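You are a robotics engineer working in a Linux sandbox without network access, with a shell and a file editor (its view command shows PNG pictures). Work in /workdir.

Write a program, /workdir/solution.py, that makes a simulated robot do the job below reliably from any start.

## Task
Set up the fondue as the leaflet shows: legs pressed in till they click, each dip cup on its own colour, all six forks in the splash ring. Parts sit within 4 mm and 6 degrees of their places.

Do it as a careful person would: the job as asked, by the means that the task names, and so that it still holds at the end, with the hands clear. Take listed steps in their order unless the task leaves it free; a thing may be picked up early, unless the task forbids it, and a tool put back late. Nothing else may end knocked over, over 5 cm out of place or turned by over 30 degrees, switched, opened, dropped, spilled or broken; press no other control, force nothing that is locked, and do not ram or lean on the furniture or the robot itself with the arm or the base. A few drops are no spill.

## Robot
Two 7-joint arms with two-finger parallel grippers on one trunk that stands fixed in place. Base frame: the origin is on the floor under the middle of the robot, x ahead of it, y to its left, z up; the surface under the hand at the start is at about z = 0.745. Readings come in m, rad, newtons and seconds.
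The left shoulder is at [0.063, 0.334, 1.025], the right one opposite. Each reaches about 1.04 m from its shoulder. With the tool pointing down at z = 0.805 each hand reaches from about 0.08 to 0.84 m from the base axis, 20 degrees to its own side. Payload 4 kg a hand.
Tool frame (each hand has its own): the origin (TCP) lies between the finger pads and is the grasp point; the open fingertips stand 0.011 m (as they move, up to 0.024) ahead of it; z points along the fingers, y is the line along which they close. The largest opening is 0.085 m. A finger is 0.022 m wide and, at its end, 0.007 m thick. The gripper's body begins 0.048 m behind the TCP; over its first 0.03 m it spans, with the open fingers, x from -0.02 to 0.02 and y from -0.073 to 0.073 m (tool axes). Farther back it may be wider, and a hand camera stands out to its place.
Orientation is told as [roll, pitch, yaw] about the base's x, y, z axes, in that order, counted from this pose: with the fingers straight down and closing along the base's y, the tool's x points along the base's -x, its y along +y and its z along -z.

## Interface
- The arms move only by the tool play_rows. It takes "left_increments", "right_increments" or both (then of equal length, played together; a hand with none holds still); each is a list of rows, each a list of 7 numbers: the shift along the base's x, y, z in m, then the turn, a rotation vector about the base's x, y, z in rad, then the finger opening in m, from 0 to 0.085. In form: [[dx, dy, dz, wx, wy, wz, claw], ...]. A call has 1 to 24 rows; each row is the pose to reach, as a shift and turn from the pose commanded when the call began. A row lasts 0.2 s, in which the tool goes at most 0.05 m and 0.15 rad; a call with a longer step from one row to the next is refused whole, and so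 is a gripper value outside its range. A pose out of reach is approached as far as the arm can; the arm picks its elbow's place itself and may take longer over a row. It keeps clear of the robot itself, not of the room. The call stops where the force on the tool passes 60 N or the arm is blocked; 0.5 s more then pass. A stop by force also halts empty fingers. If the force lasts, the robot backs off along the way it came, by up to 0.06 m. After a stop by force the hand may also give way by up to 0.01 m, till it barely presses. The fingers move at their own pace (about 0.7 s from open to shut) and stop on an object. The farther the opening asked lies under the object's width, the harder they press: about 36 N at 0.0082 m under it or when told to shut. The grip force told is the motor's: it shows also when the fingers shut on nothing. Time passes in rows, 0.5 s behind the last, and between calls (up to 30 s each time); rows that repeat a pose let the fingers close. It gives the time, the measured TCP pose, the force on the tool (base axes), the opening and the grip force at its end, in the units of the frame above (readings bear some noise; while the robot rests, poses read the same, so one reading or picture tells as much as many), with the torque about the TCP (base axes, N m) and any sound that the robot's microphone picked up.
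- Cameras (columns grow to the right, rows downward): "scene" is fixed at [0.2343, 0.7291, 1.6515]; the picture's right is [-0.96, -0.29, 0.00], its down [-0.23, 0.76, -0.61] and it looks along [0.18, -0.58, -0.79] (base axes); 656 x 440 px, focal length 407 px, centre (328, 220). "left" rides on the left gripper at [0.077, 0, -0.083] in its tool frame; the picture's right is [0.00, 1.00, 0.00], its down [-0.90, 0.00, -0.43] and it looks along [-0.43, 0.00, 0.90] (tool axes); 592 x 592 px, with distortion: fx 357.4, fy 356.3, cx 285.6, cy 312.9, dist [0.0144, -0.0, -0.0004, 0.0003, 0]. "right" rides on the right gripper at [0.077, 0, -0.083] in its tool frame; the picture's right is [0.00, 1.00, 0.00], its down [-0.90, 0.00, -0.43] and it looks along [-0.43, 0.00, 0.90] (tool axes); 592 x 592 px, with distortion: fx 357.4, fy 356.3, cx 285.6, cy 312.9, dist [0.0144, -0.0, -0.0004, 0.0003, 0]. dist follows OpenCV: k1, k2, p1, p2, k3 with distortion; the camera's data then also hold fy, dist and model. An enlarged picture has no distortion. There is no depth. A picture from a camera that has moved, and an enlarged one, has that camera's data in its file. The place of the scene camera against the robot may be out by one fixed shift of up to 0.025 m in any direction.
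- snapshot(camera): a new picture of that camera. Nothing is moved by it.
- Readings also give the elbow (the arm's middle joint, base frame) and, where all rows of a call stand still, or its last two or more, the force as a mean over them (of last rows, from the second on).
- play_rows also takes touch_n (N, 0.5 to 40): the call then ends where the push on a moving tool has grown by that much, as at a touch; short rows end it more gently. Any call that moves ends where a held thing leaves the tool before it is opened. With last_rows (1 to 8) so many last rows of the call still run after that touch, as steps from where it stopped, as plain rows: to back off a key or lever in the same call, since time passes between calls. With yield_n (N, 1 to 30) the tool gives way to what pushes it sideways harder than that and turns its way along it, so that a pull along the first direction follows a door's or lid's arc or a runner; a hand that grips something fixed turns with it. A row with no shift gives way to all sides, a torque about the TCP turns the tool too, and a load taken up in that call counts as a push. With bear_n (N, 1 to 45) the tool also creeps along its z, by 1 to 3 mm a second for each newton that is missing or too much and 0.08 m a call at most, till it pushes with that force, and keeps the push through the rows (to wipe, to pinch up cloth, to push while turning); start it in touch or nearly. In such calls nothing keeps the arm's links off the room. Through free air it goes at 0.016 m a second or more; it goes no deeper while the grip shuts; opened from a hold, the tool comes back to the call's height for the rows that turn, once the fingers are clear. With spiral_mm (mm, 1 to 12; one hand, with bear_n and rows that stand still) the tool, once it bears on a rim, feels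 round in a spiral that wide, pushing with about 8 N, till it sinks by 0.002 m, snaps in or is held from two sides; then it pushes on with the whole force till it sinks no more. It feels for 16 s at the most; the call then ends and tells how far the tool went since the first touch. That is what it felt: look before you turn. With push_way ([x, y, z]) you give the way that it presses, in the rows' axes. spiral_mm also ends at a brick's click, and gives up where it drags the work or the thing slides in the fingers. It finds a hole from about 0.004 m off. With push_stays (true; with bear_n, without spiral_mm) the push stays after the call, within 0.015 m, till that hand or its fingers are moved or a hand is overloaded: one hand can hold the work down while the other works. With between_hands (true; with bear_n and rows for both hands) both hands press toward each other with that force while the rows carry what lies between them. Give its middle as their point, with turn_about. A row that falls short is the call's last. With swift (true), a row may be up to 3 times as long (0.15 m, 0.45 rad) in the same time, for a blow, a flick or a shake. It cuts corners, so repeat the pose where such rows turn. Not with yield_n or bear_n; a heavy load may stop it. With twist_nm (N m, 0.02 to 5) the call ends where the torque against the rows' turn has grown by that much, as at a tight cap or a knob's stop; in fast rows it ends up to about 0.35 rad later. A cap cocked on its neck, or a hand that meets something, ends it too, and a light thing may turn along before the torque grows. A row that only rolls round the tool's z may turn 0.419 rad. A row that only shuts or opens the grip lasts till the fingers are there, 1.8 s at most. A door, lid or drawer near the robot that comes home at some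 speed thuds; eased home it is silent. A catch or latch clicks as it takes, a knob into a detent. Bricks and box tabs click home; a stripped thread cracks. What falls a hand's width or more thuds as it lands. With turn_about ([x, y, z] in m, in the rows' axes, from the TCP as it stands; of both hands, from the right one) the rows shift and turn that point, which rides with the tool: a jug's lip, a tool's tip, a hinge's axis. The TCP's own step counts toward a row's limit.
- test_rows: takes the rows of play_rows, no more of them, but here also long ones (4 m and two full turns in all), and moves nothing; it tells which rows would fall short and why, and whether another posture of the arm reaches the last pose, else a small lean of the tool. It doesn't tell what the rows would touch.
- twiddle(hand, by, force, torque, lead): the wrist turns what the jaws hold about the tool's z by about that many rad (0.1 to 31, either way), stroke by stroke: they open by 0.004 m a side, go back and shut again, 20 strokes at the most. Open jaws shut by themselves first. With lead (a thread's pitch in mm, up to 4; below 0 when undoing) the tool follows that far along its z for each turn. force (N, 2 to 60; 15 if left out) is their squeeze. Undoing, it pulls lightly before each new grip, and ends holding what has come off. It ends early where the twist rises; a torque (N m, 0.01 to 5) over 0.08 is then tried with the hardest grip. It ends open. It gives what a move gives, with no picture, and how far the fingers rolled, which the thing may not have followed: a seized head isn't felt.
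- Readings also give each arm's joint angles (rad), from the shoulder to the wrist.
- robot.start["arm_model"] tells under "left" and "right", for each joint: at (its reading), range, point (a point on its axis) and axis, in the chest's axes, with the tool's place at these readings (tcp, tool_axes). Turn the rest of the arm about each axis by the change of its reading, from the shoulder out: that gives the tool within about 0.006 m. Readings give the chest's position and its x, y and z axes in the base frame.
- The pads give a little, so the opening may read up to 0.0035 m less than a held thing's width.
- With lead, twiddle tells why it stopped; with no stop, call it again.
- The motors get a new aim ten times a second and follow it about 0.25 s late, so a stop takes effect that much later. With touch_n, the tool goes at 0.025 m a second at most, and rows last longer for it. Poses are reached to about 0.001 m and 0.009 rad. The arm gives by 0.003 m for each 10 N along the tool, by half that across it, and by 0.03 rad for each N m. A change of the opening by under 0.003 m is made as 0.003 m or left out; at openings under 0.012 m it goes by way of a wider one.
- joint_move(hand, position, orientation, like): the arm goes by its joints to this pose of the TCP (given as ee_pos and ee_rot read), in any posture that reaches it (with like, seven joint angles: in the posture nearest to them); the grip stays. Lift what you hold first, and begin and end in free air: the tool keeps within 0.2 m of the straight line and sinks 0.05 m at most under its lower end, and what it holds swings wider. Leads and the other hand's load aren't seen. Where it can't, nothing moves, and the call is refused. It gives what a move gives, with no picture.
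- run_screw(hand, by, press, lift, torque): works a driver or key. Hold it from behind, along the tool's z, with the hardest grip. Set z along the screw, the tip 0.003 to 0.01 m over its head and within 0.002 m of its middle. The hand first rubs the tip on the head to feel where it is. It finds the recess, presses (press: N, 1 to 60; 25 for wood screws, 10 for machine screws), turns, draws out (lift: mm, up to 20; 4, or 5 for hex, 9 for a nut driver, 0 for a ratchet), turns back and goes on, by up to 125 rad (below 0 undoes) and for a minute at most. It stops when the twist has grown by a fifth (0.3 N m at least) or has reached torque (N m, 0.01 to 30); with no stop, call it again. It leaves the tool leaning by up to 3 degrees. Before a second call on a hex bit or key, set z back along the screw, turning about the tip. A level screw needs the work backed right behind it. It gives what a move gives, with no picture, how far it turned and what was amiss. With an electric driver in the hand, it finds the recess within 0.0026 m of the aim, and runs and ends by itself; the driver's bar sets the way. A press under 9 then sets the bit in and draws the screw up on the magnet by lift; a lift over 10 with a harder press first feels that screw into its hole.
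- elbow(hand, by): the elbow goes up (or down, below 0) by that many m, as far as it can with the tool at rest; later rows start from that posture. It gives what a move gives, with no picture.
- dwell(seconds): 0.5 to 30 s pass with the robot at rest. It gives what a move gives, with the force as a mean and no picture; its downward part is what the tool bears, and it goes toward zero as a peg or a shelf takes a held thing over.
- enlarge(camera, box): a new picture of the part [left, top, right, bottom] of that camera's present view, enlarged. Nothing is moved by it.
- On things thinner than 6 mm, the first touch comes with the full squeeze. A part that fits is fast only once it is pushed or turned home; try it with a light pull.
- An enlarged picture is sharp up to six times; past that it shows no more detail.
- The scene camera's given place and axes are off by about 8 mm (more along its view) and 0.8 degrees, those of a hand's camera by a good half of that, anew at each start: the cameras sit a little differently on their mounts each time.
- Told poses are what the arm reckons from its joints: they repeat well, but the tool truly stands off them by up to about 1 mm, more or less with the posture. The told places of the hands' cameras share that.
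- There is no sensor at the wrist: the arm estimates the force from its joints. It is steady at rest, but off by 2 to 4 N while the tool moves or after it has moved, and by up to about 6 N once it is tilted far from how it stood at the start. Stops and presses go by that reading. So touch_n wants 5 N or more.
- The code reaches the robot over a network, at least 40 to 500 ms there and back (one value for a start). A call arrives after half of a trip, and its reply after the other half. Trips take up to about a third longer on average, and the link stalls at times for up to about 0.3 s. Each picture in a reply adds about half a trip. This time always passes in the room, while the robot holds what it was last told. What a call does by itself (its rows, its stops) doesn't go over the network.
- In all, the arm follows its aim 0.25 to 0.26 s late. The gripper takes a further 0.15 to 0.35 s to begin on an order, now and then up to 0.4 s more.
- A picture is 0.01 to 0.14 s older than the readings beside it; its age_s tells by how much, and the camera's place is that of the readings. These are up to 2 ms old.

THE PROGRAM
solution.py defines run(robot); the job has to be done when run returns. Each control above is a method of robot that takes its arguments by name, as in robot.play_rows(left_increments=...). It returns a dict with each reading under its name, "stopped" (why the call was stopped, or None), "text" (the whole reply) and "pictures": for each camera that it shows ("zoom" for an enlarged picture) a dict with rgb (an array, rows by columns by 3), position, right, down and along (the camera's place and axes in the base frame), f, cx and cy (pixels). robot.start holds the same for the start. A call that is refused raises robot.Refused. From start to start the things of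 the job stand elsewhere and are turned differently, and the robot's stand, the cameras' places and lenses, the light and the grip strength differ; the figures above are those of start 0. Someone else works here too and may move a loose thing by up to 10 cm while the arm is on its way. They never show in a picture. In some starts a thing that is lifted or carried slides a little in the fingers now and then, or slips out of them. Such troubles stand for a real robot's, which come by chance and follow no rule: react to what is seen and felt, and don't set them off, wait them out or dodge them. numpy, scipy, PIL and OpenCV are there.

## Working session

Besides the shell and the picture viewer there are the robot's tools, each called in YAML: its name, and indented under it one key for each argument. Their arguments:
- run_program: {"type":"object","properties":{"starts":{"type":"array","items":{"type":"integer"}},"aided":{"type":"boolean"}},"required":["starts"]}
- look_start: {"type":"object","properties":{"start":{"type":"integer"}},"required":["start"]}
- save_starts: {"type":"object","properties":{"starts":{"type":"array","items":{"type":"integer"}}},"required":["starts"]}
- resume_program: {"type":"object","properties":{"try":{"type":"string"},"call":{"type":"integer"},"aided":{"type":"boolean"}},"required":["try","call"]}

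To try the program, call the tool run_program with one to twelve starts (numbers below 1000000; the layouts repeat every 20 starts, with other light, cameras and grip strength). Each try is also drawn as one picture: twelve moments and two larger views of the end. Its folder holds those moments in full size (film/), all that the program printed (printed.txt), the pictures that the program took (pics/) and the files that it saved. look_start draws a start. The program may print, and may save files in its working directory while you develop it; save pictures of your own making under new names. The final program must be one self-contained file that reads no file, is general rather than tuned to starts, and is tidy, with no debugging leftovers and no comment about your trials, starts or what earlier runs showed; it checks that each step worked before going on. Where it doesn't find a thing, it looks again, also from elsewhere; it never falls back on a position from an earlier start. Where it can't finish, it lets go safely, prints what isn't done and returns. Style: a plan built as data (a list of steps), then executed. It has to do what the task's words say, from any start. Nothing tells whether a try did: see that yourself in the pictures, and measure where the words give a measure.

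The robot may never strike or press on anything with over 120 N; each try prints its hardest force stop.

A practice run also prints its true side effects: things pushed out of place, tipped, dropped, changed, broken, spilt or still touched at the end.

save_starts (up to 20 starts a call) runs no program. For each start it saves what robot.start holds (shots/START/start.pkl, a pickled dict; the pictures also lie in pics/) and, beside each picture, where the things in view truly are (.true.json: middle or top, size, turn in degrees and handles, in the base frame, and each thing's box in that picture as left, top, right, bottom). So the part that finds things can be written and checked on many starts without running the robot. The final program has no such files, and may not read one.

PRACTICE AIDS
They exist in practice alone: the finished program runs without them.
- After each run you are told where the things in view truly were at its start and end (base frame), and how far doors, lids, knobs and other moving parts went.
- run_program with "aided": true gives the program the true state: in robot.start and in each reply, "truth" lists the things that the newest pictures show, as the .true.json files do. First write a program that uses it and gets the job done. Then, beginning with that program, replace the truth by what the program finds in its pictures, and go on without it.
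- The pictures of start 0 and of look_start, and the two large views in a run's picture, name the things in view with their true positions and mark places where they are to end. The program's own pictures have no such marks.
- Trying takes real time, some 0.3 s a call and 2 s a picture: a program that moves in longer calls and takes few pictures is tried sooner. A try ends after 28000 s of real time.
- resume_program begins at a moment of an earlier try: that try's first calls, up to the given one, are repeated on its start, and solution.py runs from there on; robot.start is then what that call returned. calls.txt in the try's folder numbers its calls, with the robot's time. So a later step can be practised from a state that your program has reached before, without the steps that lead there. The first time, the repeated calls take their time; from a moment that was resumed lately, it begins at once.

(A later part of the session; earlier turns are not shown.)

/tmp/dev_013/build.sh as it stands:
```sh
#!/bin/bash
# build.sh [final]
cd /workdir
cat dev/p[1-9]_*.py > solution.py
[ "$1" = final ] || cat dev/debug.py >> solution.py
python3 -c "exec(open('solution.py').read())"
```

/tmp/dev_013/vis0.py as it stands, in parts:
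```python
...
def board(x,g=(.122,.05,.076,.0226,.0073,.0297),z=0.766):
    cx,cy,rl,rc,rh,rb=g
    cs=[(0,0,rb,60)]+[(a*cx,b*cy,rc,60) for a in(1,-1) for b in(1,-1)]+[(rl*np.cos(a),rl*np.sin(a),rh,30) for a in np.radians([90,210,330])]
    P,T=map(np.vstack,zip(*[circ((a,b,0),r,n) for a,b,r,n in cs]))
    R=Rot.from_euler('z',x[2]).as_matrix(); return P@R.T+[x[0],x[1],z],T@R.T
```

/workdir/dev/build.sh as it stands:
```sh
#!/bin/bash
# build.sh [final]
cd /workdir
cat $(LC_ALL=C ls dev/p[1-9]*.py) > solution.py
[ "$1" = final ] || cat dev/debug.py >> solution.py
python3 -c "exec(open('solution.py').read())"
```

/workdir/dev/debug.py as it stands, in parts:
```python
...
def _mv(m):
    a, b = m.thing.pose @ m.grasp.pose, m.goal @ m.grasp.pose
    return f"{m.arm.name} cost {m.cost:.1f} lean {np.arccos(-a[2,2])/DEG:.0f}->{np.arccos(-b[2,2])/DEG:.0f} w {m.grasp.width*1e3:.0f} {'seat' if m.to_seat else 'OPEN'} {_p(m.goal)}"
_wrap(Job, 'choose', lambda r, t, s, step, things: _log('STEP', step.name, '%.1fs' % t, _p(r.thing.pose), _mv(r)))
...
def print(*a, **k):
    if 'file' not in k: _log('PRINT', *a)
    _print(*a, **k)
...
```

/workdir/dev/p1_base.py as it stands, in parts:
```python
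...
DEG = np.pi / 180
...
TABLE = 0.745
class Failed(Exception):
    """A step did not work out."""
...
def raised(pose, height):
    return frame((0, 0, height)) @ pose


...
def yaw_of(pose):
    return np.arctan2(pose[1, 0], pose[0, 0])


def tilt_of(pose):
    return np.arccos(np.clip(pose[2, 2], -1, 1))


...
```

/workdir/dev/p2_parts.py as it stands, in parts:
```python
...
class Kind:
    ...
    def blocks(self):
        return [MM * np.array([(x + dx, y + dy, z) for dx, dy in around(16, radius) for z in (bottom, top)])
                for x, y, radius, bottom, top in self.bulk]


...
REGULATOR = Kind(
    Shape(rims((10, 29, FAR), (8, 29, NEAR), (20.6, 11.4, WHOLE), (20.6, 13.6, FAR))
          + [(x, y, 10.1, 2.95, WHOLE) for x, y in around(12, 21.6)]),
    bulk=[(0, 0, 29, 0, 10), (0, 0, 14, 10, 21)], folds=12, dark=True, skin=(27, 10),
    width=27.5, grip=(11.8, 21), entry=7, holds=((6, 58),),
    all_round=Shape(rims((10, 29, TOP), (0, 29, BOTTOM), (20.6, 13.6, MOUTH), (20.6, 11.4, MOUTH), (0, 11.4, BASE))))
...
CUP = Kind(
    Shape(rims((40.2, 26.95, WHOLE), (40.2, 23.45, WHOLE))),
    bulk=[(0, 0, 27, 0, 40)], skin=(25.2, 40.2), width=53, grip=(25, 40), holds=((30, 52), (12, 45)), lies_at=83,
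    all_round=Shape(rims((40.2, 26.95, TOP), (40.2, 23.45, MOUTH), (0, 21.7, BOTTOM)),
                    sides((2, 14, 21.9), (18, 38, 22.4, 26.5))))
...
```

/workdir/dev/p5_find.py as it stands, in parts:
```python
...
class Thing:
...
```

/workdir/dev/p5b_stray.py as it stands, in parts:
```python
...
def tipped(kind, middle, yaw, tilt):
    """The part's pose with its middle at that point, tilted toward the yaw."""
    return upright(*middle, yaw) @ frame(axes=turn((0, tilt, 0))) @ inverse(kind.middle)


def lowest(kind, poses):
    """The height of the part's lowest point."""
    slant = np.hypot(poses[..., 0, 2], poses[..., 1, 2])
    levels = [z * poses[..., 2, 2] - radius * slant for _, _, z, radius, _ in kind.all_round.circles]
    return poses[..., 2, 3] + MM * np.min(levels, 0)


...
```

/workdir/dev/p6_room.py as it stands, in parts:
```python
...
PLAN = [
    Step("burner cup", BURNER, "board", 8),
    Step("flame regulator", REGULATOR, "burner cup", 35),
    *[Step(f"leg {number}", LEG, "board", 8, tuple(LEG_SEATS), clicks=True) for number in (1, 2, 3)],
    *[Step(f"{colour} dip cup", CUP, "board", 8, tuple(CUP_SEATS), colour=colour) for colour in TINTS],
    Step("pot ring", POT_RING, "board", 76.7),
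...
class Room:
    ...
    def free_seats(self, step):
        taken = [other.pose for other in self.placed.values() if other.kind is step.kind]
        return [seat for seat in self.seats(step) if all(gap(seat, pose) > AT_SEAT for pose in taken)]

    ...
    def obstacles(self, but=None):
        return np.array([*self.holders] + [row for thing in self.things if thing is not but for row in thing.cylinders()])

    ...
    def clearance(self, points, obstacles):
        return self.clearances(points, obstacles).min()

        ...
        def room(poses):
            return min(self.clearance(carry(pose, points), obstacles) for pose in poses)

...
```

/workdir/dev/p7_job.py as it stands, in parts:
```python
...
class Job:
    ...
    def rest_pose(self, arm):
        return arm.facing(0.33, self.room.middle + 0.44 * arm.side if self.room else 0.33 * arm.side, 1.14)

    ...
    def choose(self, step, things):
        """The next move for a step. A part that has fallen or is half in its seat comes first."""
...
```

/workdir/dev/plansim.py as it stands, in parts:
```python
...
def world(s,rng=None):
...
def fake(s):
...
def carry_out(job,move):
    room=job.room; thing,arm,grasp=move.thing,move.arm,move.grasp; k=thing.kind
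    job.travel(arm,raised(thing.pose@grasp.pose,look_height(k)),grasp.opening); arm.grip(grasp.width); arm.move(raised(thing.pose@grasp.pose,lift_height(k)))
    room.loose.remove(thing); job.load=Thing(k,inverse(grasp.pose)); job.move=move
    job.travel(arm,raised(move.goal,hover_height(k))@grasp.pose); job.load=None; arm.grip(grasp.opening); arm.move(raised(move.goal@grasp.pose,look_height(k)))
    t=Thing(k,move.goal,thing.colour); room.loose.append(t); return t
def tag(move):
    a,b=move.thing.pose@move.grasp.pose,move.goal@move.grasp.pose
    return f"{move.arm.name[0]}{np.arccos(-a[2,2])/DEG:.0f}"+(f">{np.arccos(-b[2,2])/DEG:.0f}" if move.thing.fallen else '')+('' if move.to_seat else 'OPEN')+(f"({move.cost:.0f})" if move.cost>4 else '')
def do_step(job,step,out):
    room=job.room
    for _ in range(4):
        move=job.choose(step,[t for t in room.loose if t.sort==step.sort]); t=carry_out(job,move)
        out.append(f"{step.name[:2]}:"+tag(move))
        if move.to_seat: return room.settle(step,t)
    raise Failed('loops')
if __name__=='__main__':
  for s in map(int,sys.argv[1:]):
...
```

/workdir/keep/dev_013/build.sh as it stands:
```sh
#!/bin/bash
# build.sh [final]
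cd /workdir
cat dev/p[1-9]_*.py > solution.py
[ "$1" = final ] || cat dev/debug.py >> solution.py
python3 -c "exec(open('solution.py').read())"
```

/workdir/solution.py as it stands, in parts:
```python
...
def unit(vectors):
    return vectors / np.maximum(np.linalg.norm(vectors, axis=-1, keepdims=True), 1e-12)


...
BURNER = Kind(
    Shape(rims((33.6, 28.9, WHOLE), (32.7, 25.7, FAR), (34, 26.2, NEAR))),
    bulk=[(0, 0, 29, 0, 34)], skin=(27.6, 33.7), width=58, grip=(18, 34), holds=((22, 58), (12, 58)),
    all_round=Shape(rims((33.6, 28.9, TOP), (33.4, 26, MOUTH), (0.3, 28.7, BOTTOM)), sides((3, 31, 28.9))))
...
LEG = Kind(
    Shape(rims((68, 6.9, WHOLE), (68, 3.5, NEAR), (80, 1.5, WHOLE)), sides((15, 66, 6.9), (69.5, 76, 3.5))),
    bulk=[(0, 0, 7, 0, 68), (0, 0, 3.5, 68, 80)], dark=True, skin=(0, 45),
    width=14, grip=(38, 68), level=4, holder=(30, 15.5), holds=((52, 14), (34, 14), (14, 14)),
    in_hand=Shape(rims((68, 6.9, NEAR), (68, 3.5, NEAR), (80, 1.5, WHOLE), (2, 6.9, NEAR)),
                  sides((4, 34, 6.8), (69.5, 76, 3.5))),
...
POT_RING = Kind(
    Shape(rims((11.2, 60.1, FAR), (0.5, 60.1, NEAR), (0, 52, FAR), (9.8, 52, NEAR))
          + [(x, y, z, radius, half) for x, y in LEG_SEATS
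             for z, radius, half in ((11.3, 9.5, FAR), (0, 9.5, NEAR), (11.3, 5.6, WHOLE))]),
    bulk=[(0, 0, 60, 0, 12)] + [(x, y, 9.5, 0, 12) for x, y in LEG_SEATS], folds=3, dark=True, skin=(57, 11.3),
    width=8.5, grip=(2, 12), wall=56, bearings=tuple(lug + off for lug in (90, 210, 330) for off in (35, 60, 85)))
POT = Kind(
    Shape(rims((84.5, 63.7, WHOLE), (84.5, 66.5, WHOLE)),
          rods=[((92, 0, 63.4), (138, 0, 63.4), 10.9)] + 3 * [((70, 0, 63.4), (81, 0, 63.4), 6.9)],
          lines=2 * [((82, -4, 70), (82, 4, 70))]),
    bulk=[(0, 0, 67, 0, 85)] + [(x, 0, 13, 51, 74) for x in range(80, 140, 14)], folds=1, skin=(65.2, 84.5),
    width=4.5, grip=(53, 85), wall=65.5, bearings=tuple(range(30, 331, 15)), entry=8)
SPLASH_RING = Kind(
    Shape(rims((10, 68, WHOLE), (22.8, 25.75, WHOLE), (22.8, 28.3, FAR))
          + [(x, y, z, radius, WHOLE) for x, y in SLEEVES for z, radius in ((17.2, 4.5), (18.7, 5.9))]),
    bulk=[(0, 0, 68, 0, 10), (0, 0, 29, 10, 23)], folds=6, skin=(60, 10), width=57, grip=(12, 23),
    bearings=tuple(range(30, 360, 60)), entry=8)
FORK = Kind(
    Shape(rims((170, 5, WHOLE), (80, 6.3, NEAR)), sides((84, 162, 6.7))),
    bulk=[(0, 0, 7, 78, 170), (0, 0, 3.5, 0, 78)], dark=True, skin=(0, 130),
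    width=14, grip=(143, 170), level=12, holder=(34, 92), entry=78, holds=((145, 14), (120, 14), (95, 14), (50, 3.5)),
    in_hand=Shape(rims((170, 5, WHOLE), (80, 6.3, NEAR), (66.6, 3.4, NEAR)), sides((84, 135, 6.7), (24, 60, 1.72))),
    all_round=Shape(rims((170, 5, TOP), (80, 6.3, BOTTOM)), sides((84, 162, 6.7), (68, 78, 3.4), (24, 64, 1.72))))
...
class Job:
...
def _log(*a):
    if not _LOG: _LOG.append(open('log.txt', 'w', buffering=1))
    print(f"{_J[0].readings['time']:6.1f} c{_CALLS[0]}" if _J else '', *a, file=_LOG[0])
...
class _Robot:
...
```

```bash
cd /workdir; sed -i 's/np.arccos(-a\[2,2\])/np.arccos(min(1,-a[2,2]))/g; s/np.arccos(-b\[2,2\])/np.arccos(min(1,-b[2,2]))/g' dev/plansim.py dev/debug.py; cat > dev/fallsim.py <<'EOF'
"""Offline: can the planner bring back parts that lie anywhere near where they were taken?"""
import sys,copy as _c
exec(open('dev/plansim.py').read().replace("if __name__=='__main__':","if 0:"))
def fall(room,thing,rng):
    k=thing.kind; obs=room.obstacles(but=thing)
    for _ in range(200):
        p=thing.pose[:2,3]+rng.normal(0,.07,2)
        tilt=k.lies_at if k.holder or (k is not REGULATOR and rng.random()<.6) else 180
        pose=tipped(k,(*p,0),rng.uniform(0,2*np.pi),tilt*DEG); pose=raised(pose,TABLE-lowest(k,pose))
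        t=Thing(k,pose,thing.colour); pts=np.vstack([np.linspace(b[::2],b[1::2],8).reshape(-1,3) for b in t.blocks()])
        if room.clearance(pts,obs)>0 and pts[:,0].min()>room.table[0]+.04: return t,room.clearance(pts*(1,1,0)+(0,0,TABLE),obs)
    return None,0
res=Counter()
for s in map(int,sys.argv[2:]):
    rng=np.random.default_rng(s); job=fake(s); room=job.room=world(s); out=[]; t0=time.time()
    for a in job.arms: a.aim=job.rest_pose(a)
    for step in PLAN:
        things=[t for t in room.loose if t.sort==step.sort]
        if not things: room.placed[step.name]=Thing(step.kind,room.free_seats(step)[0]); continue
        if step.kind.all_round and any(w in step.name for w in sys.argv[1].split(',')):
            keep=(list(room.loose),dict(room.placed),[a.aim for a in job.arms],job.busy)
            thing=job.choose(step,things).thing; t,c=fall(room,thing,rng); room.loose.remove(thing); room.loose.append(t); o=[]; t1=time.time()
            try:
                for _ in range(4):
                    move=job.choose(step,[t]); t=carry_out(job,move); o.append(tag(move))
                    if move.to_seat: break
                else: raise Failed('loops')
                res[step.name[:3] if step.kind is not CUP else 'cup','ok']+=1
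                out.append(step.name[:2]+':'+'+'.join(o)+'[%.0fs]'%(time.time()-t1))
            except Failed as e:
                res[step.name[:3] if step.kind is not CUP else 'cup','FAIL']+=1; job.load=None
                out.append(f'\n    FAIL {step.name} {o} {e} at {t.middle*1e3} tilt {tilt_of(t.pose)/DEG:.0f} yaw {yaw_of(t.pose)/DEG:.0f} clear {c*1e3:.0f} board {room.board.pose[:2,3]*1e3} [{time.time()-t1:.0f}s]\n   ')
            room.loose,room.placed,aims,job.busy=keep
            for a,aim in zip(job.arms,aims): a.aim=aim
        do_step(job,step,[])
    print(s,'%.0fs'%(time.time()-t0),*out,flush=True)
print(sorted(res.items()))
EOF
(timeout 550 python3 dev/fallsim.py r,leg,cup,fork 0 1 2 3 > /tmp/ps1 2>&1 & timeout 550 python3 dev/fallsim.py r,leg,cup,fork 5 9 12 13 > /tmp/ps2 2>&1; wait); cat /tmp/ps1 /tmp/ps2
```

```text
0 42s bu:r47>45OPEN(9)+r0[1s] fl:l45>45OPEN(6)+r61>30OPEN(10)+r0[6s] 
    FAIL leg 1 [] no grasp reaches the part at [593.3  194.74 751.9 ] tilt 90 yaw -23 clear 2 board [397.   9.] [1s]
    le:l0>0OPEN+l30>60[1s] le:l0>0OPEN+l45>45[1s] 
    FAIL white dip cup ['r45>52OPEN(27)'] there is no free way for the hand at [ 437.   -451.    769.29] tilt 83 yaw -97 clear 2 board [397.   9.] [7s]
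    bl:r38>45OPEN+r0[1s] 
    FAIL yellow dip cup ['r45>52OPEN(24)'] there is no free way for the hand at [ 437.   -451.    769.29] tilt 83 yaw -94 clear 12 board [397.   9.] [6s]
    gr:r60>37OPEN(23)+r27>60OPEN(20)+r0[7s] fo:r0>0OPEN(10)+r45>45(8)[2s] fo:r0>0OPEN(10)+r45>45(8)[1s] fo:r0>0OPEN(11)+r45>45(8)[1s] fo:r45>45(8)[1s] 
    FAIL fork 5 [] no grasp reaches the part at [ 572.03 -155.07  751.3 ] tilt 90 yaw 133 clear 9 board [397.   9.] [1s]
    
    FAIL fork 6 ['r45>45OPEN(16)'] there is no free way for the hand at [ 437.  -451.   751.3] tilt 90 yaw 90 clear 1 board [397.   9.] [1s]
   
1 33s bu:l30>60OPEN+l10[0s] fl:l45>45OPEN(11)+l61>30OPEN(8)+l10[2s] le:l0>0OPEN(11)+l45>45(4)[1s] le:l30>30OPEN(9)+l30>60[1s] le:l0>0OPEN(7)+l30>60[1s] wh:r38>45OPEN+r0[1s] bl:l45>52OPEN(5)+l38>45OPEN+l0[5s] ye:r7>7OPEN+r38>45OPEN+r0[3s] gr:r60>37OPEN(10)+r40>45OPEN(4)+r0[6s] 
    FAIL fork 1 [] no grasp reaches the part at [559.74 -82.29 751.3 ] tilt 90 yaw -29 clear 1 board [378. 148.] [1s]
    fo:r0>0OPEN(15)+r45>45(12)[1s] fo:r0>0OPEN(14)+r45>45(11)[1s] fo:r0>0OPEN(5)+r45>45[1s] 
    FAIL fork 5 [] no grasp reaches the part at [ 603.37 -197.79  751.3 ] tilt 90 yaw -68 clear 0 board [378. 148.] [1s]
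    
    FAIL fork 6 [] no grasp reaches the part at [ 630.32 -207.19  751.3 ] tilt 90 yaw 71 clear 31 board [378. 148.] [1s]
   
2 57s bu:l45>45OPEN+l45>45OPEN+l0[6s] fl:l45>45OPEN(6)+l45>45OPEN+l0[3s] le:l30>60(4)[0s] le:l0>0OPEN(7)+l45>45[1s] le:l45>45(9)[0s] wh:l45>52OPEN(7)+l23>60OPEN+l0[14s] bl:l38>45OPEN+l0[1s] ye:r17>7OPEN(9)+r38>45OPEN+r0[4s] gr:l45>52OPEN+l38>45OPEN+l0[14s] 
    FAIL fork 1 [] no grasp reaches the part at [ 543.63 -119.51  751.3 ] tilt 90 yaw 36 clear 0 board [481.  89.] [1s]
    fo:r0>0OPEN(12)+r45>45(4)[2s] fo:r0>0OPEN(6)+r45>45[2s] 
    FAIL fork 4 [] no grasp reaches the part at [ 501.86 -264.39  751.3 ] tilt 90 yaw -62 clear 10 board [481.  89.] [1s]
    fo:r0>0OPEN(7)+r45>45(4)[2s] fo:r0>0OPEN(6)+r45>45(4)[1s]
3 39s bu:l45>45OPEN+l0[0s] fl:l45>45OPEN(5)+l45>45OPEN+l0[3s] le:l45>45[0s] le:l30>60(5)[0s] le:l30>60(8)[0s] wh:r45>52OPEN(7)+l38>45OPEN+l0[12s] bl:l45>52OPEN(7)+l27>60OPEN(5)+l0[5s] ye:r38>45OPEN(6)+r0[1s] gr:l38>45OPEN+l0[1s] 
    FAIL fork 1 [] no grasp reaches the part at [ 489.2  -166.96  751.3 ] tilt 90 yaw -139 clear 7 board [444.  78.] [1s]
    fo:r0>0OPEN(8)+r45>45[2s] fo:r0>0OPEN(5)+r45>45[1s] fo:r0>0OPEN(5)+r45>45(4)[2s] fo:r0>0OPEN(13)+r45>45[2s] fo:r0>0OPEN(7)+r45>45[1s]
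[(('bur', 'ok'), 4), (('cup', 'FAIL'), 2), (('cup', 'ok'), 14), (('fla', 'ok'), 4), (('for', 'FAIL'), 8), (('for', 'ok'), 16), (('leg', 'FAIL'), 1), (('leg', 'ok'), 11)]
5 31s bu:l45>45OPEN+l0[0s] fl:l45>45OPEN(5)+l45>45OPEN+l0[2s] le:l0>0OPEN(9)+l45>45[1s] le:l0>0OPEN(7)+l30>60[1s] le:l45>45(11)[0s] wh:r7>7OPEN+r38>45OPEN+r0[3s] bl:r17>7OPEN(11)+r38>45OPEN+r0[4s] ye:r22>22OPEN(6)+r38>45OPEN+r0[4s] gr:r22>22OPEN+r38>45OPEN+r0[5s] fo:r45>45(12)[1s] 
    FAIL fork 2 [] no grasp reaches the part at [508.02 -70.42 751.3 ] tilt 90 yaw 114 clear 9 board [397. 142.] [1s]
    
    FAIL fork 3 [] no grasp reaches the part at [513.99 -40.33 751.3 ] tilt 90 yaw -143 clear 4 board [397. 142.] [1s]
    fo:r0>0OPEN(6)+r45>45[1s] fo:r0>0OPEN+r45>45[1s] fo:r0>0OPEN(6)+r45>45(4)[1s]
9 56s bu:l45>45OPEN(5)+l45>45OPEN+l0[8s] fl:l45>45OPEN(6)+l45>45OPEN+l0[2s] le:l0>0OPEN(4)+r45>45[1s] 
    FAIL leg 2 [] no grasp reaches the part at [588.04 364.76 751.9 ] tilt 90 yaw -160 clear 9 board [385.  73.] [1s]
    le:l30>60(8)[0s] 
    FAIL white dip cup [] no grasp reaches the part at [ 642.91 -336.59  765.2 ] tilt 180 yaw -110 clear 26 board [385.  73.] [12s]
    bl:l45>52OPEN(7)+l23>60OPEN+l0[11s] ye:l45>52OPEN(5)+l23>60OPEN+l0[7s] gr:l38>45OPEN+l0[1s] fo:r0>0OPEN(8)+r45>45[2s] 
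    FAIL fork 2 [] no grasp reaches the part at [503.49 -44.59 751.3 ] tilt 90 yaw -91 clear 9 board [385.  73.] [1s]
    fo:r0>0OPEN(10)+r45>45(8)[1s] fo:r0>0OPEN(12)+r45>45(8)[2s] fo:r0>0OPEN(8)+r45>45(8)[1s] 
    FAIL fork 6 ['r0>0OPEN(17)'] there is no free way for the hand at [ 445.  -387.   751.3] tilt 90 yaw 90 clear 3 board [385.  73.] [2s]
   
12 45s bu:r0>0OPEN(18)+r45>45OPEN(16)+r0[4s] fl:l30>60OPEN(7)+l45>45OPEN+l0[3s] le:l30>60(8)[0s] 
    FAIL leg 2 [] no grasp reaches the part at [749.29 231.51 751.9 ] tilt 90 yaw 163 clear 6 board [559.  60.] [1s]
    
    FAIL leg 3 [] no grasp reaches the part at [851.08 361.45 751.9 ] tilt 90 yaw 93 clear 32 board [559.  60.] [1s]
    wh:r45>52OPEN(11)+l38>45OPEN+l0[8s] bl:l45>52OPEN(5)+l38>45OPEN+l0[5s] ye:l45>52OPEN(6)+l38>45OPEN+l0[5s] gr:l60>37OPEN(4)+l38>45OPEN+l0[4s] fo:r45>45OPEN(10)+r45>45[1s] fo:r45>45[1s] fo:r0>0OPEN(5)+r45>45[1s] fo:r0>0OPEN(5)+r45>45[1s] 
    FAIL fork 5 [] no grasp reaches the part at [ 567.35 -246.39  751.3 ] tilt 90 yaw -78 clear 22 board [559.  60.] [1s]
    fo:r0>0OPEN(8)+r45>45[1s]
13 46s bu:l45>45OPEN(5)+l45>45OPEN+l0[9s] fl:l45>45OPEN(5)+l45>45OPEN+l0[3s] le:l30>60[0s] 
    FAIL leg 2 [] no grasp reaches the part at [680.61 209.22 751.9 ] tilt 90 yaw -95 clear -2 board [407. -55.] [1s]
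    le:l30>60(5)[0s] wh:r8>8OPEN(9)+r38>45OPEN+r0[4s] bl:l7>7OPEN+l38>45OPEN+l0[3s] ye:r60>37OPEN(10)+r40>45OPEN(6)+r0[7s] gr:r27>60OPEN(12)+r0[1s] 
    FAIL fork 1 [] no grasp reaches the part at [ 448.43 -415.12  751.3 ] tilt 90 yaw 166 clear 13 board [407. -55.] [1s]
    
    FAIL fork 2 [] no grasp reaches the part at [ 623.35 -329.8   751.3 ] tilt 90 yaw 130 clear 16 board [407. -55.] [1s]
    
    FAIL fork 3 [] no grasp reaches the part at [ 572.42 -458.79  751.3 ] tilt 90 yaw -95 clear 0 board [407. -55.] [1s]
    fo:l45>45OPEN(12)+l45>45(4)[3s] fo:r0>0OPEN(9)+r45>45(5)[1s] 
    FAIL fork 6 [] no grasp reaches the part at [ 419.38 -354.34  751.3 ] tilt 90 yaw -92 clear 12 board [407. -55.] [1s]
   
[(('bur', 'ok'), 4), (('cup', 'FAIL'), 1), (('cup', 'ok'), 15), (('fla', 'ok'), 4), (('for', 'FAIL'), 9), (('for', 'ok'), 15), (('leg', 'FAIL'), 4), (('leg', 'ok'), 8)]
```

```bash
cd /workdir; cat > dev/slips.py <<'EOF'

# ================================================================ development: forced slips
_SLIP = {'at': None, 'seen': set(), 'rng': None}
_CHANCE = {BURNER: .5, REGULATOR: .5, LEG: .5, CUP: .3, POT_RING: .5, POT: .4, SPLASH_RING: .5, FORK: .35}
_take = Job.take
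def _take2(s, move):
    if _SLIP['rng'] is None: _SLIP['rng'] = np.random.default_rng(int(abs(s.arms[0].robot.start['left_ee_pos'][0]) * 1e6) + _SEED)
    rng = _SLIP['rng']; n = len(s.room.placed)
    _SLIP['at'] = None
    _SLIP['arm'] = n not in _SLIP['seen'] and rng.random() < _CHANCE[move.thing.kind]
    _SLIP['seen'].add(n)
    return _take(s, move)
Job.take = _take2
_getattr = _Robot.__getattr__
def _slipping(s, name):
    f = _getattr(s, name)
    if name not in ('play_rows', 'joint_move'): return f
    def g(**kw):
        job = _J[0]
        if job.load and _SLIP.get('arm'):
            _SLIP['arm'] = False; _SLIP['at'] = job.readings['time'] + _SLIP['rng'].uniform(1, 4.5)
        if not job.load or _SLIP['at'] is None: return f(**kw)
        arm = job.busy; key = arm.name + '_increments'; left = _SLIP['at'] - job.readings['time'] - .6
        if name == 'joint_move':
            way = unit(np.array(kw['position']) - arm.aim[:3, 3]); n = int(np.clip(left / .2, 0, 5)) + 3
            rows = [[*(way * .025 * (i + 1)), 0, 0, 0, 0.] for i in range(n)]; first = n - 3
        else:
            rows = kw[key]; first = int(max(0, left / .2))
            if first >= len(rows) + 2 or 'touch_n' in kw: return f(**kw)
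            rows = [list(r) for r in rows + [rows[-1]] * 5][:max(len(rows), first + 3)][:24]
        for r in rows[first:]: r[6] = arm.width + .004
        _SLIP['at'] = None; _log('FORCED SLIP', name, first, len(rows))
        _getattr(s, 'play_rows')(**{key: np.array(rows).tolist()})
        return _getattr(s, 'play_rows')(**{key: [[0, 0, 0, 0, 0, 0, 0.]]})
    return g
_Robot.__getattr__ = _slipping
EOF
dev/build.sh; (echo "_SEED = 0"; cat dev/slips.py) >> solution.py; python3 -c "exec(open('solution.py').read())"; du -sh runs; df -h /workdir | tail -1
```

```text
1.1G	runs
/dev/vda        252G  2.5G   79G   4% /
```

run_program:
  starts: [14,15,16,17,18,19]
  aided: true

```text
start 14: the program ran to its end; ended at 1477 s after 524 calls; force stops 0; side effects: none; picture: runs/015_start14/film.png
truly, at the start (base frame, m): fondue board middle [0.41, 0.08, 0.755], turned -90.0 degrees; burner cup middle [0.297, 0.322, 0.762], turned -61.0 degrees; flame regulator middle [0.395, 0.333, 0.756], turned -102.0 degrees; pot ring middle [0.34, 0.481, 0.751], turned 85.0 degrees; fondue pot middle [0.346, -0.235, 0.787], turned -1.0 degrees; splash ring middle [0.59, 0.471, 0.756], turned -141.0 degrees; fondue fork middle [0.49, -0.15, 0.842], turned -90.0 degrees; fondue fork middle [0.49, -0.195, 0.842], turned -90.0 degrees; fondue fork middle [0.49, -0.24, 0.842], turned -90.0 degrees; fondue fork middle [0.54, -0.15, 0.842], turned -90.0 degrees; fondue fork middle [0.54, -0.195, 0.842], turned -90.0 degrees; fondue fork middle [0.54, -0.24, 0.842], turned -90.0 degrees; green dip cup middle [0.594, 0.158, 0.765], turned -167.0 degrees; yellow dip cup middle [0.585, 0.052, 0.765], turned -162.0 degrees; blue dip cup middle [0.256, 0.226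, 0.765], turned -75.0 degrees; white dip cup middle [0.632, -0.113, 0.765], turned -67.0 degrees
truly, at the end (base frame, m): fondue board middle [0.41, 0.08, 0.755], turned -90.0 degrees; burner cup middle [0.41, 0.08, 0.77], turned 144.0 degrees; flame regulator middle [0.411, 0.08, 0.79], turned -150.0 degrees; pot ring middle [0.34, 0.481, 0.751], turned 85.0 degrees; fondue pot middle [0.346, -0.235, 0.787], turned -1.0 degrees; splash ring middle [0.59, 0.471, 0.756], turned -141.0 degrees; fondue fork middle [0.49, -0.15, 0.842], turned -90.0 degrees; fondue fork middle [0.49, -0.195, 0.842], turned -90.0 degrees; fondue fork middle [0.49, -0.24, 0.842], turned -90.0 degrees; fondue fork middle [0.54, -0.15, 0.842], turned -90.0 degrees; fondue fork middle [0.54, -0.195, 0.842], turned -90.0 degrees; fondue fork middle [0.54, -0.24, 0.842], turned -90.0 degrees; green dip cup middle [0.594, 0.158, 0.765], turned -167.0 degrees; yellow dip cup middle [0.585, 0.052, 0.765], turned -162.0 degrees; blue dip cup middle [0.46, -0.042, 0.773], turned -135.0 degrees; white dip cup middle [0.632, -0.113, 0.765], turned -67.0 degrees
burner cup: the part has slipped out of the fingers
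leg 1: the part has slipped out of the fingers
blue dip cup: the part was not found
blue dip cup: the part was not found
blue dip cup: the part was not found
blue dip cup: the part was not found
blue dip cup: the part was not found
blue dip cup: the part was not found
blue dip cup: the part was not found
blue dip cup: the part was not found
blue dip cup: the part was not found
Stopped: gave up on the blue dip cup
Not done: blue dip cup, yellow dip cup, green dip cup, pot ring, pot, splash ring, fork 1, fork 2, fork 3, fork 4, fork 5, fork 6

start 15: the program ran to its end; ended at 1608 s after 773 calls; force stops 0; side effects: none; picture: runs/015_start15/film.png
truly, at the start (base frame, m): fondue board middle [0.46, 0.08, 0.755], turned -90.0 degrees; burner cup middle [0.324, 0.345, 0.762], turned -158.0 degrees; flame regulator middle [0.309, 0.163, 0.756], turned -97.0 degrees; pot ring middle [0.459, 0.509, 0.751], turned 95.0 degrees; fondue pot middle [0.419, -0.293, 0.787], turned -81.0 degrees; splash ring middle [0.687, 0.486, 0.756], turned -105.0 degrees; fondue fork middle [0.605, -0.153, 0.842], turned -65.0 degrees; fondue fork middle [0.624, -0.193, 0.842], turned -65.0 degrees; fondue fork middle [0.643, -0.234, 0.842], turned -65.0 degrees; fondue fork middle [0.65, -0.131, 0.842], turned -65.0 degrees; fondue fork middle [0.669, -0.172, 0.842], turned -65.0 degrees; fondue fork middle [0.688, -0.213, 0.842], turned -65.0 degrees; green dip cup middle [0.644, -0.015, 0.765], turned -66.0 degrees; yellow dip cup middle [0.632, 0.089, 0.765], turned -124.0 degrees; blue dip cup middle [0.627, 0.186, 0.765], turned 169.0 degrees; white dip cup middle [0.311, 0.066, 0.765], turned -78.0 degrees
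truly, at the end (base frame, m): fondue board middle [0.46, 0.08, 0.755], turned -90.0 degrees; burner cup middle [0.461, 0.08, 0.77], turned -170.0 degrees; pot ring middle [0.455, 0.091, 0.827], turned 30.0 degrees; fondue pot middle [0.474, 0.042, 0.869], turned -70.0 degrees; splash ring middle [0.462, 0.079, 0.916], turned -150.0 degrees; fondue fork middle [0.422, 0.103, 0.928], turned -20.0 degrees; fondue fork middle [0.502, 0.102, 0.928], turned -65.0 degrees; fondue fork middle [0.423, 0.056, 0.928], turned -20.0 degrees; fondue fork middle [0.462, 0.125, 0.928], turned -38.0 degrees; fondue fork middle [0.462, 0.033, 0.928], turned 102.0 degrees; fondue fork middle [0.502, 0.057, 0.928], turned 10.0 degrees; green dip cup middle [0.411, 0.202, 0.773], turned -34.0 degrees; yellow dip cup middle [0.411, -0.042, 0.773], turned -173.0 degrees; blue dip cup middle [0.51, 0.202, 0.773], turned 139.0 degrees; white dip cup middle [0.51, -0.042, 0.773], turned -108.0 degrees; stand leg middle [0.422, 0.014, 0.793], turned -120.0 degrees
burner cup: the part has slipped out of the fingers
flame regulator: the part has slipped out of the fingers
leg 2: the part has slipped out of the fingers
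leg 3: the part has slipped out of the fingers
leg 3: the part has slipped out of the fingers
yellow dip cup: the part has slipped out of the fingers
yellow dip cup: the part was not found
yellow dip cup: the part was not found
yellow dip cup: the fingers did not close on the part
fork 5: the part has slipped out of the fingers
The fondue is set up.

start 16: the program ran to its end; ended at 1293 s after 685 calls; force stops 0; side effects: none; picture: runs/015_start16/film.png
truly, at the start (base frame, m): fondue board middle [0.41, 0.13, 0.755], turned -90.0 degrees; burner cup middle [0.257, 0.238, 0.762], turned -76.0 degrees; flame regulator middle [0.259, 0.345, 0.756], turned 81.0 degrees; pot ring middle [0.366, 0.537, 0.751], turned 78.0 degrees; fondue pot middle [0.36, -0.199, 0.787], turned 85.0 degrees; splash ring middle [0.606, 0.532, 0.756], turned -72.0 degrees; fondue fork middle [0.486, -0.099, 0.842], turned -97.0 degrees; fondue fork middle [0.48, -0.143, 0.842], turned -97.0 degrees; fondue fork middle [0.475, -0.188, 0.842], turned -97.0 degrees; fondue fork middle [0.536, -0.105, 0.842], turned -97.0 degrees; fondue fork middle [0.53, -0.15, 0.842], turned -97.0 degrees; fondue fork middle [0.524, -0.194, 0.842], turned -97.0 degrees; green dip cup middle [0.621, 0.029, 0.765], turned 24.0 degrees; yellow dip cup middle [0.558, 0.179, 0.765], turned -83.0 degrees; blue dip cup middle [0.636, 0.172, 0.765], turned -98.0 degrees; white dip cup middle [0.632, -0.159, 0.765], turned 0.0 degrees
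truly, at the end (base frame, m): fondue board middle [0.41, 0.13, 0.755], turned -90.0 degrees; burner cup middle [0.409, 0.131, 0.77], turned -168.0 degrees; pot ring middle [0.403, 0.14, 0.827], turned 30.0 degrees; fondue pot middle [0.425, 0.091, 0.869], turned -67.0 degrees; splash ring middle [0.409, 0.127, 0.916], turned -150.0 degrees; fondue fork middle [0.409, 0.173, 0.928], turned -54.0 degrees; fondue fork middle [0.448, 0.15, 0.928], turned -40.0 degrees; fondue fork middle [0.369, 0.105, 0.928], turned -130.0 degrees; fondue fork middle [0.369, 0.151, 0.928], turned -163.0 degrees; fondue fork middle [0.408, 0.081, 0.928], turned 6.0 degrees; fondue fork middle [0.449, 0.104, 0.928], turned -100.0 degrees; green dip cup middle [0.359, 0.252, 0.773], turned -17.0 degrees; yellow dip cup middle [0.36, 0.008, 0.773], turned -113.0 degrees; blue dip cup middle [0.459, 0.252, 0.773], turned -83.0 degrees; white dip cup middle [0.46, 0.008, 0.773], turned -14.0 degrees; stand leg middle [0.372, 0.064, 0.793], turned 53.0 degrees
burner cup: the part has slipped out of the fingers
flame regulator: the part has slipped out of the fingers
leg 1: the part has slipped out of the fingers
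leg 2: the part has slipped out of the fingers
green dip cup: the fingers did not close on the part
pot ring: the part has slipped out of the fingers
pot: the part has slipped out of the fingers
splash ring: the part has slipped out of the fingers
fork 1: the part has slipped out of the fingers
fork 2: the part has slipped out of the fingers
fork 5: the part has slipped out of the fingers
The fondue is set up.

start 17: the program ran to its end; ended at 1069 s after 407 calls; force stops 0; side effects: none; picture: runs/015_start17/film.png
truly, at the start (base frame, m): fondue board middle [0.441, 0.035, 0.755], turned -88.0 degrees; burner cup middle [0.275, 0.187, 0.762], turned -5.0 degrees; flame regulator middle [0.658, 0.365, 0.756], turned 161.0 degrees; pot ring middle [0.331, 0.414, 0.751], turned -177.0 degrees; fondue pot middle [0.333, -0.286, 0.787], turned -70.0 degrees; splash ring middle [0.514, 0.5, 0.756], turned 76.0 degrees; fondue fork middle [0.483, -0.212, 0.842], turned -74.0 degrees; fondue fork middle [0.495, -0.255, 0.842], turned -74.0 degrees; fondue fork middle [0.507, -0.298, 0.842], turned -74.0 degrees; fondue fork middle [0.531, -0.198, 0.842], turned -74.0 degrees; fondue fork middle [0.543, -0.242, 0.842], turned -74.0 degrees; fondue fork middle [0.555, -0.285, 0.842], turned -74.0 degrees; green dip cup middle [0.633, -0.185, 0.765], turned -92.0 degrees; yellow dip cup middle [0.267, 0.015, 0.765], turned -28.0 degrees; blue dip cup middle [0.625, -0.108, 0.765], turned 18.0 degrees; white dip cup middle [0.632, 0.055, 0.765], turned 154.0 degrees
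truly, at the end (base frame, m): fondue board middle [0.441, 0.035, 0.755], turned -88.0 degrees; burner cup middle [0.44, 0.035, 0.77], turned -17.0 degrees; flame regulator middle [0.44, 0.033, 0.79], turned 32.0 degrees; pot ring middle [0.331, 0.414, 0.751], turned -177.0 degrees; fondue pot middle [0.333, -0.286, 0.787], turned -70.0 degrees; splash ring middle [0.514, 0.5, 0.756], turned 76.0 degrees; fondue fork middle [0.483, -0.212, 0.842], turned -74.0 degrees; fondue fork middle [0.495, -0.255, 0.842], turned -74.0 degrees; fondue fork middle [0.507, -0.298, 0.842], turned -74.0 degrees; fondue fork middle [0.531, -0.198, 0.842], turned -74.0 degrees; fondue fork middle [0.543, -0.242, 0.842], turned -74.0 degrees; fondue fork middle [0.555, -0.285, 0.842], turned -74.0 degrees; green dip cup middle [0.633, -0.185, 0.765], turned -92.0 degrees; yellow dip cup middle [0.267, 0.015, 0.765], turned -28.0 degrees; blue dip cup middle [0.625, -0.108, 0.765], turned 18.0 degrees; white dip cup middle [0.632, 0.055, 0.765], turned 154.0 degrees
flame regulator: the part has slipped out of the fingers
flame regulator: the part does not sit right
leg 1: the part has slipped out of the fingers
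leg 3: no grasp reaches the part
leg 3: no grasp reaches the part
leg 3: no grasp reaches the part
leg 3: no grasp reaches the part
leg 3: no grasp reaches the part
leg 3: no grasp reaches the part
leg 3: no grasp reaches the part
leg 3: no grasp reaches the part
leg 3: no grasp reaches the part
Stopped: gave up on the leg 3
Not done: leg 3, white dip cup, blue dip cup, yellow dip cup, green dip cup, pot ring, pot, splash ring, fork 1, fork 2, fork 3, fork 4, fork 5, fork 6

start 18: the program ran to its end; ended at 2138 s after 878 calls; force stops 0; side effects: none; picture: runs/015_start18/film.png
truly, at the start (base frame, m): fondue board middle [0.388, -0.041, 0.755], turned -95.0 degrees; burner cup middle [0.296, 0.188, 0.762], turned 126.0 degrees; flame regulator middle [0.393, 0.237, 0.756], turned -139.0 degrees; pot ring middle [0.406, 0.454, 0.751], turned 71.0 degrees; fondue pot middle [0.309, -0.464, 0.787], turned -76.0 degrees; splash ring middle [0.677, 0.391, 0.756], turned -94.0 degrees; fondue fork middle [0.462, -0.251, 0.842], turned -94.0 degrees; fondue fork middle [0.459, -0.296, 0.842], turned -94.0 degrees; fondue fork middle [0.456, -0.341, 0.842], turned -94.0 degrees; fondue fork middle [0.512, -0.255, 0.842], turned -94.0 degrees; fondue fork middle [0.509, -0.3, 0.842], turned -94.0 degrees; fondue fork middle [0.506, -0.345, 0.842], turned -94.0 degrees; green dip cup middle [0.55, -0.041, 0.765], turned -110.0 degrees; yellow dip cup middle [0.646, 0.271, 0.765], turned 80.0 degrees; blue dip cup middle [0.587, 0.092, 0.765], turned -48.0 degrees; white dip cup middle [0.64, -0.228, 0.765], turned 63.0 degrees
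truly, at the end (base frame, m): fondue board middle [0.388, -0.041, 0.755], turned -95.0 degrees; burner cup middle [0.387, -0.042, 0.77], turned 109.0 degrees; pot ring middle [0.383, -0.03, 0.827], turned 25.0 degrees; fondue pot middle [0.399, -0.079, 0.869], turned -75.0 degrees; splash ring middle [0.388, -0.041, 0.916], turned -95.0 degrees; fondue fork middle [0.392, 0.005, 0.928], turned -24.0 degrees; fondue fork middle [0.426, -0.067, 0.928], turned -147.0 degrees; fondue fork middle [0.429, -0.021, 0.928], turned -84.0 degrees; fondue fork middle [0.35, -0.014, 0.928], turned -39.0 degrees; fondue fork middle [0.384, -0.087, 0.928], turned -8.0 degrees; fondue fork middle [0.346, -0.06, 0.928], turned -84.0 degrees; green dip cup middle [0.349, 0.084, 0.773], turned -108.0 degrees; blue dip cup middle [0.449, 0.076, 0.773], turned -70.0 degrees; white dip cup middle [0.427, -0.168, 0.773], turned 175.0 degrees; stand leg middle [0.356, 0.028, 0.793], turned -72.0 degrees; stand leg middle [0.344, -0.103, 0.793], turned -128.0 degrees
burner cup: the part has slipped out of the fingers
leg 2: the part has slipped out of the fingers
leg 2: the arm was stopped on its way
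leg 3: the part has slipped out of the fingers
white dip cup: the part has slipped out of the fingers
white dip cup: the part was not found
white dip cup: the part was not found
green dip cup: the part has slipped out of the fingers
pot: the part has slipped out of the fingers
splash ring: the part has slipped out of the fingers
splash ring: the part is not where it was
fork 1: the part has slipped out of the fingers
fork 3: the part has slipped out of the fingers
fork 5: the part has slipped out of the fingers
The fondue is set up.

start 19: the program ran to its end; ended at 1646 s after 751 calls; force stops 0; side effects: none; picture: runs/015_start19/film.png
truly, at the start (base frame, m): fondue board middle [0.432, 0.118, 0.755], turned -90.0 degrees; burner cup middle [0.303, 0.383, 0.762], turned 82.0 degrees; flame regulator middle [0.637, 0.508, 0.756], turned 83.0 degrees; pot ring middle [0.35, 0.58, 0.751], turned 94.0 degrees; fondue pot middle [0.363, -0.238, 0.787], turned -87.0 degrees; splash ring middle [0.518, 0.528, 0.756], turned 178.0 degrees; fondue fork middle [0.538, -0.149, 0.842], turned -99.0 degrees; fondue fork middle [0.531, -0.194, 0.842], turned -99.0 degrees; fondue fork middle [0.524, -0.238, 0.842], turned -99.0 degrees; fondue fork middle [0.587, -0.157, 0.842], turned -99.0 degrees; fondue fork middle [0.58, -0.201, 0.842], turned -99.0 degrees; fondue fork middle [0.573, -0.246, 0.842], turned -99.0 degrees; green dip cup middle [0.626, -0.015, 0.765], turned 79.0 degrees; yellow dip cup middle [0.629, 0.188, 0.765], turned 18.0 degrees; blue dip cup middle [0.483, 0.394, 0.765], turned 50.0 degrees; white dip cup middle [0.683, -0.103, 0.765], turned 171.0 degrees
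truly, at the end (base frame, m): fondue board middle [0.432, 0.118, 0.755], turned -90.0 degrees; pot ring middle [0.425, 0.129, 0.827], turned 30.0 degrees; fondue pot middle [0.444, 0.081, 0.869], turned -70.0 degrees; splash ring middle [0.429, 0.119, 0.916], turned 150.0 degrees; fondue fork middle [0.429, 0.165, 0.928], turned -160.0 degrees; fondue fork middle [0.468, 0.142, 0.928], turned -39.0 degrees; fondue fork middle [0.389, 0.095, 0.928], turned -128.0 degrees; fondue fork middle [0.39, 0.141, 0.928], turned 6.0 degrees; fondue fork middle [0.429, 0.073, 0.928], turned 8.0 degrees; fondue fork middle [0.469, 0.096, 0.928], turned -69.0 degrees; green dip cup middle [0.381, 0.239, 0.773], turned -40.0 degrees; yellow dip cup middle [0.383, -0.004, 0.773], turned -11.0 degrees; blue dip cup middle [0.481, 0.239, 0.773], turned 119.0 degrees; white dip cup middle [0.483, -0.004, 0.773], turned -178.0 degrees
burner cup: the part has slipped out of the fingers
leg 1: the part has slipped out of the fingers
leg 3: the part has slipped out of the fingers
white dip cup: the part has slipped out of the fingers
white dip cup: the fingers met something on the way down
blue dip cup: the part has slipped out of the fingers
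green dip cup: the part has slipped out of the fingers
splash ring: the part has slipped out of the fingers
fork 6: the part has slipped out of the fingers
The fondue is set up.
```

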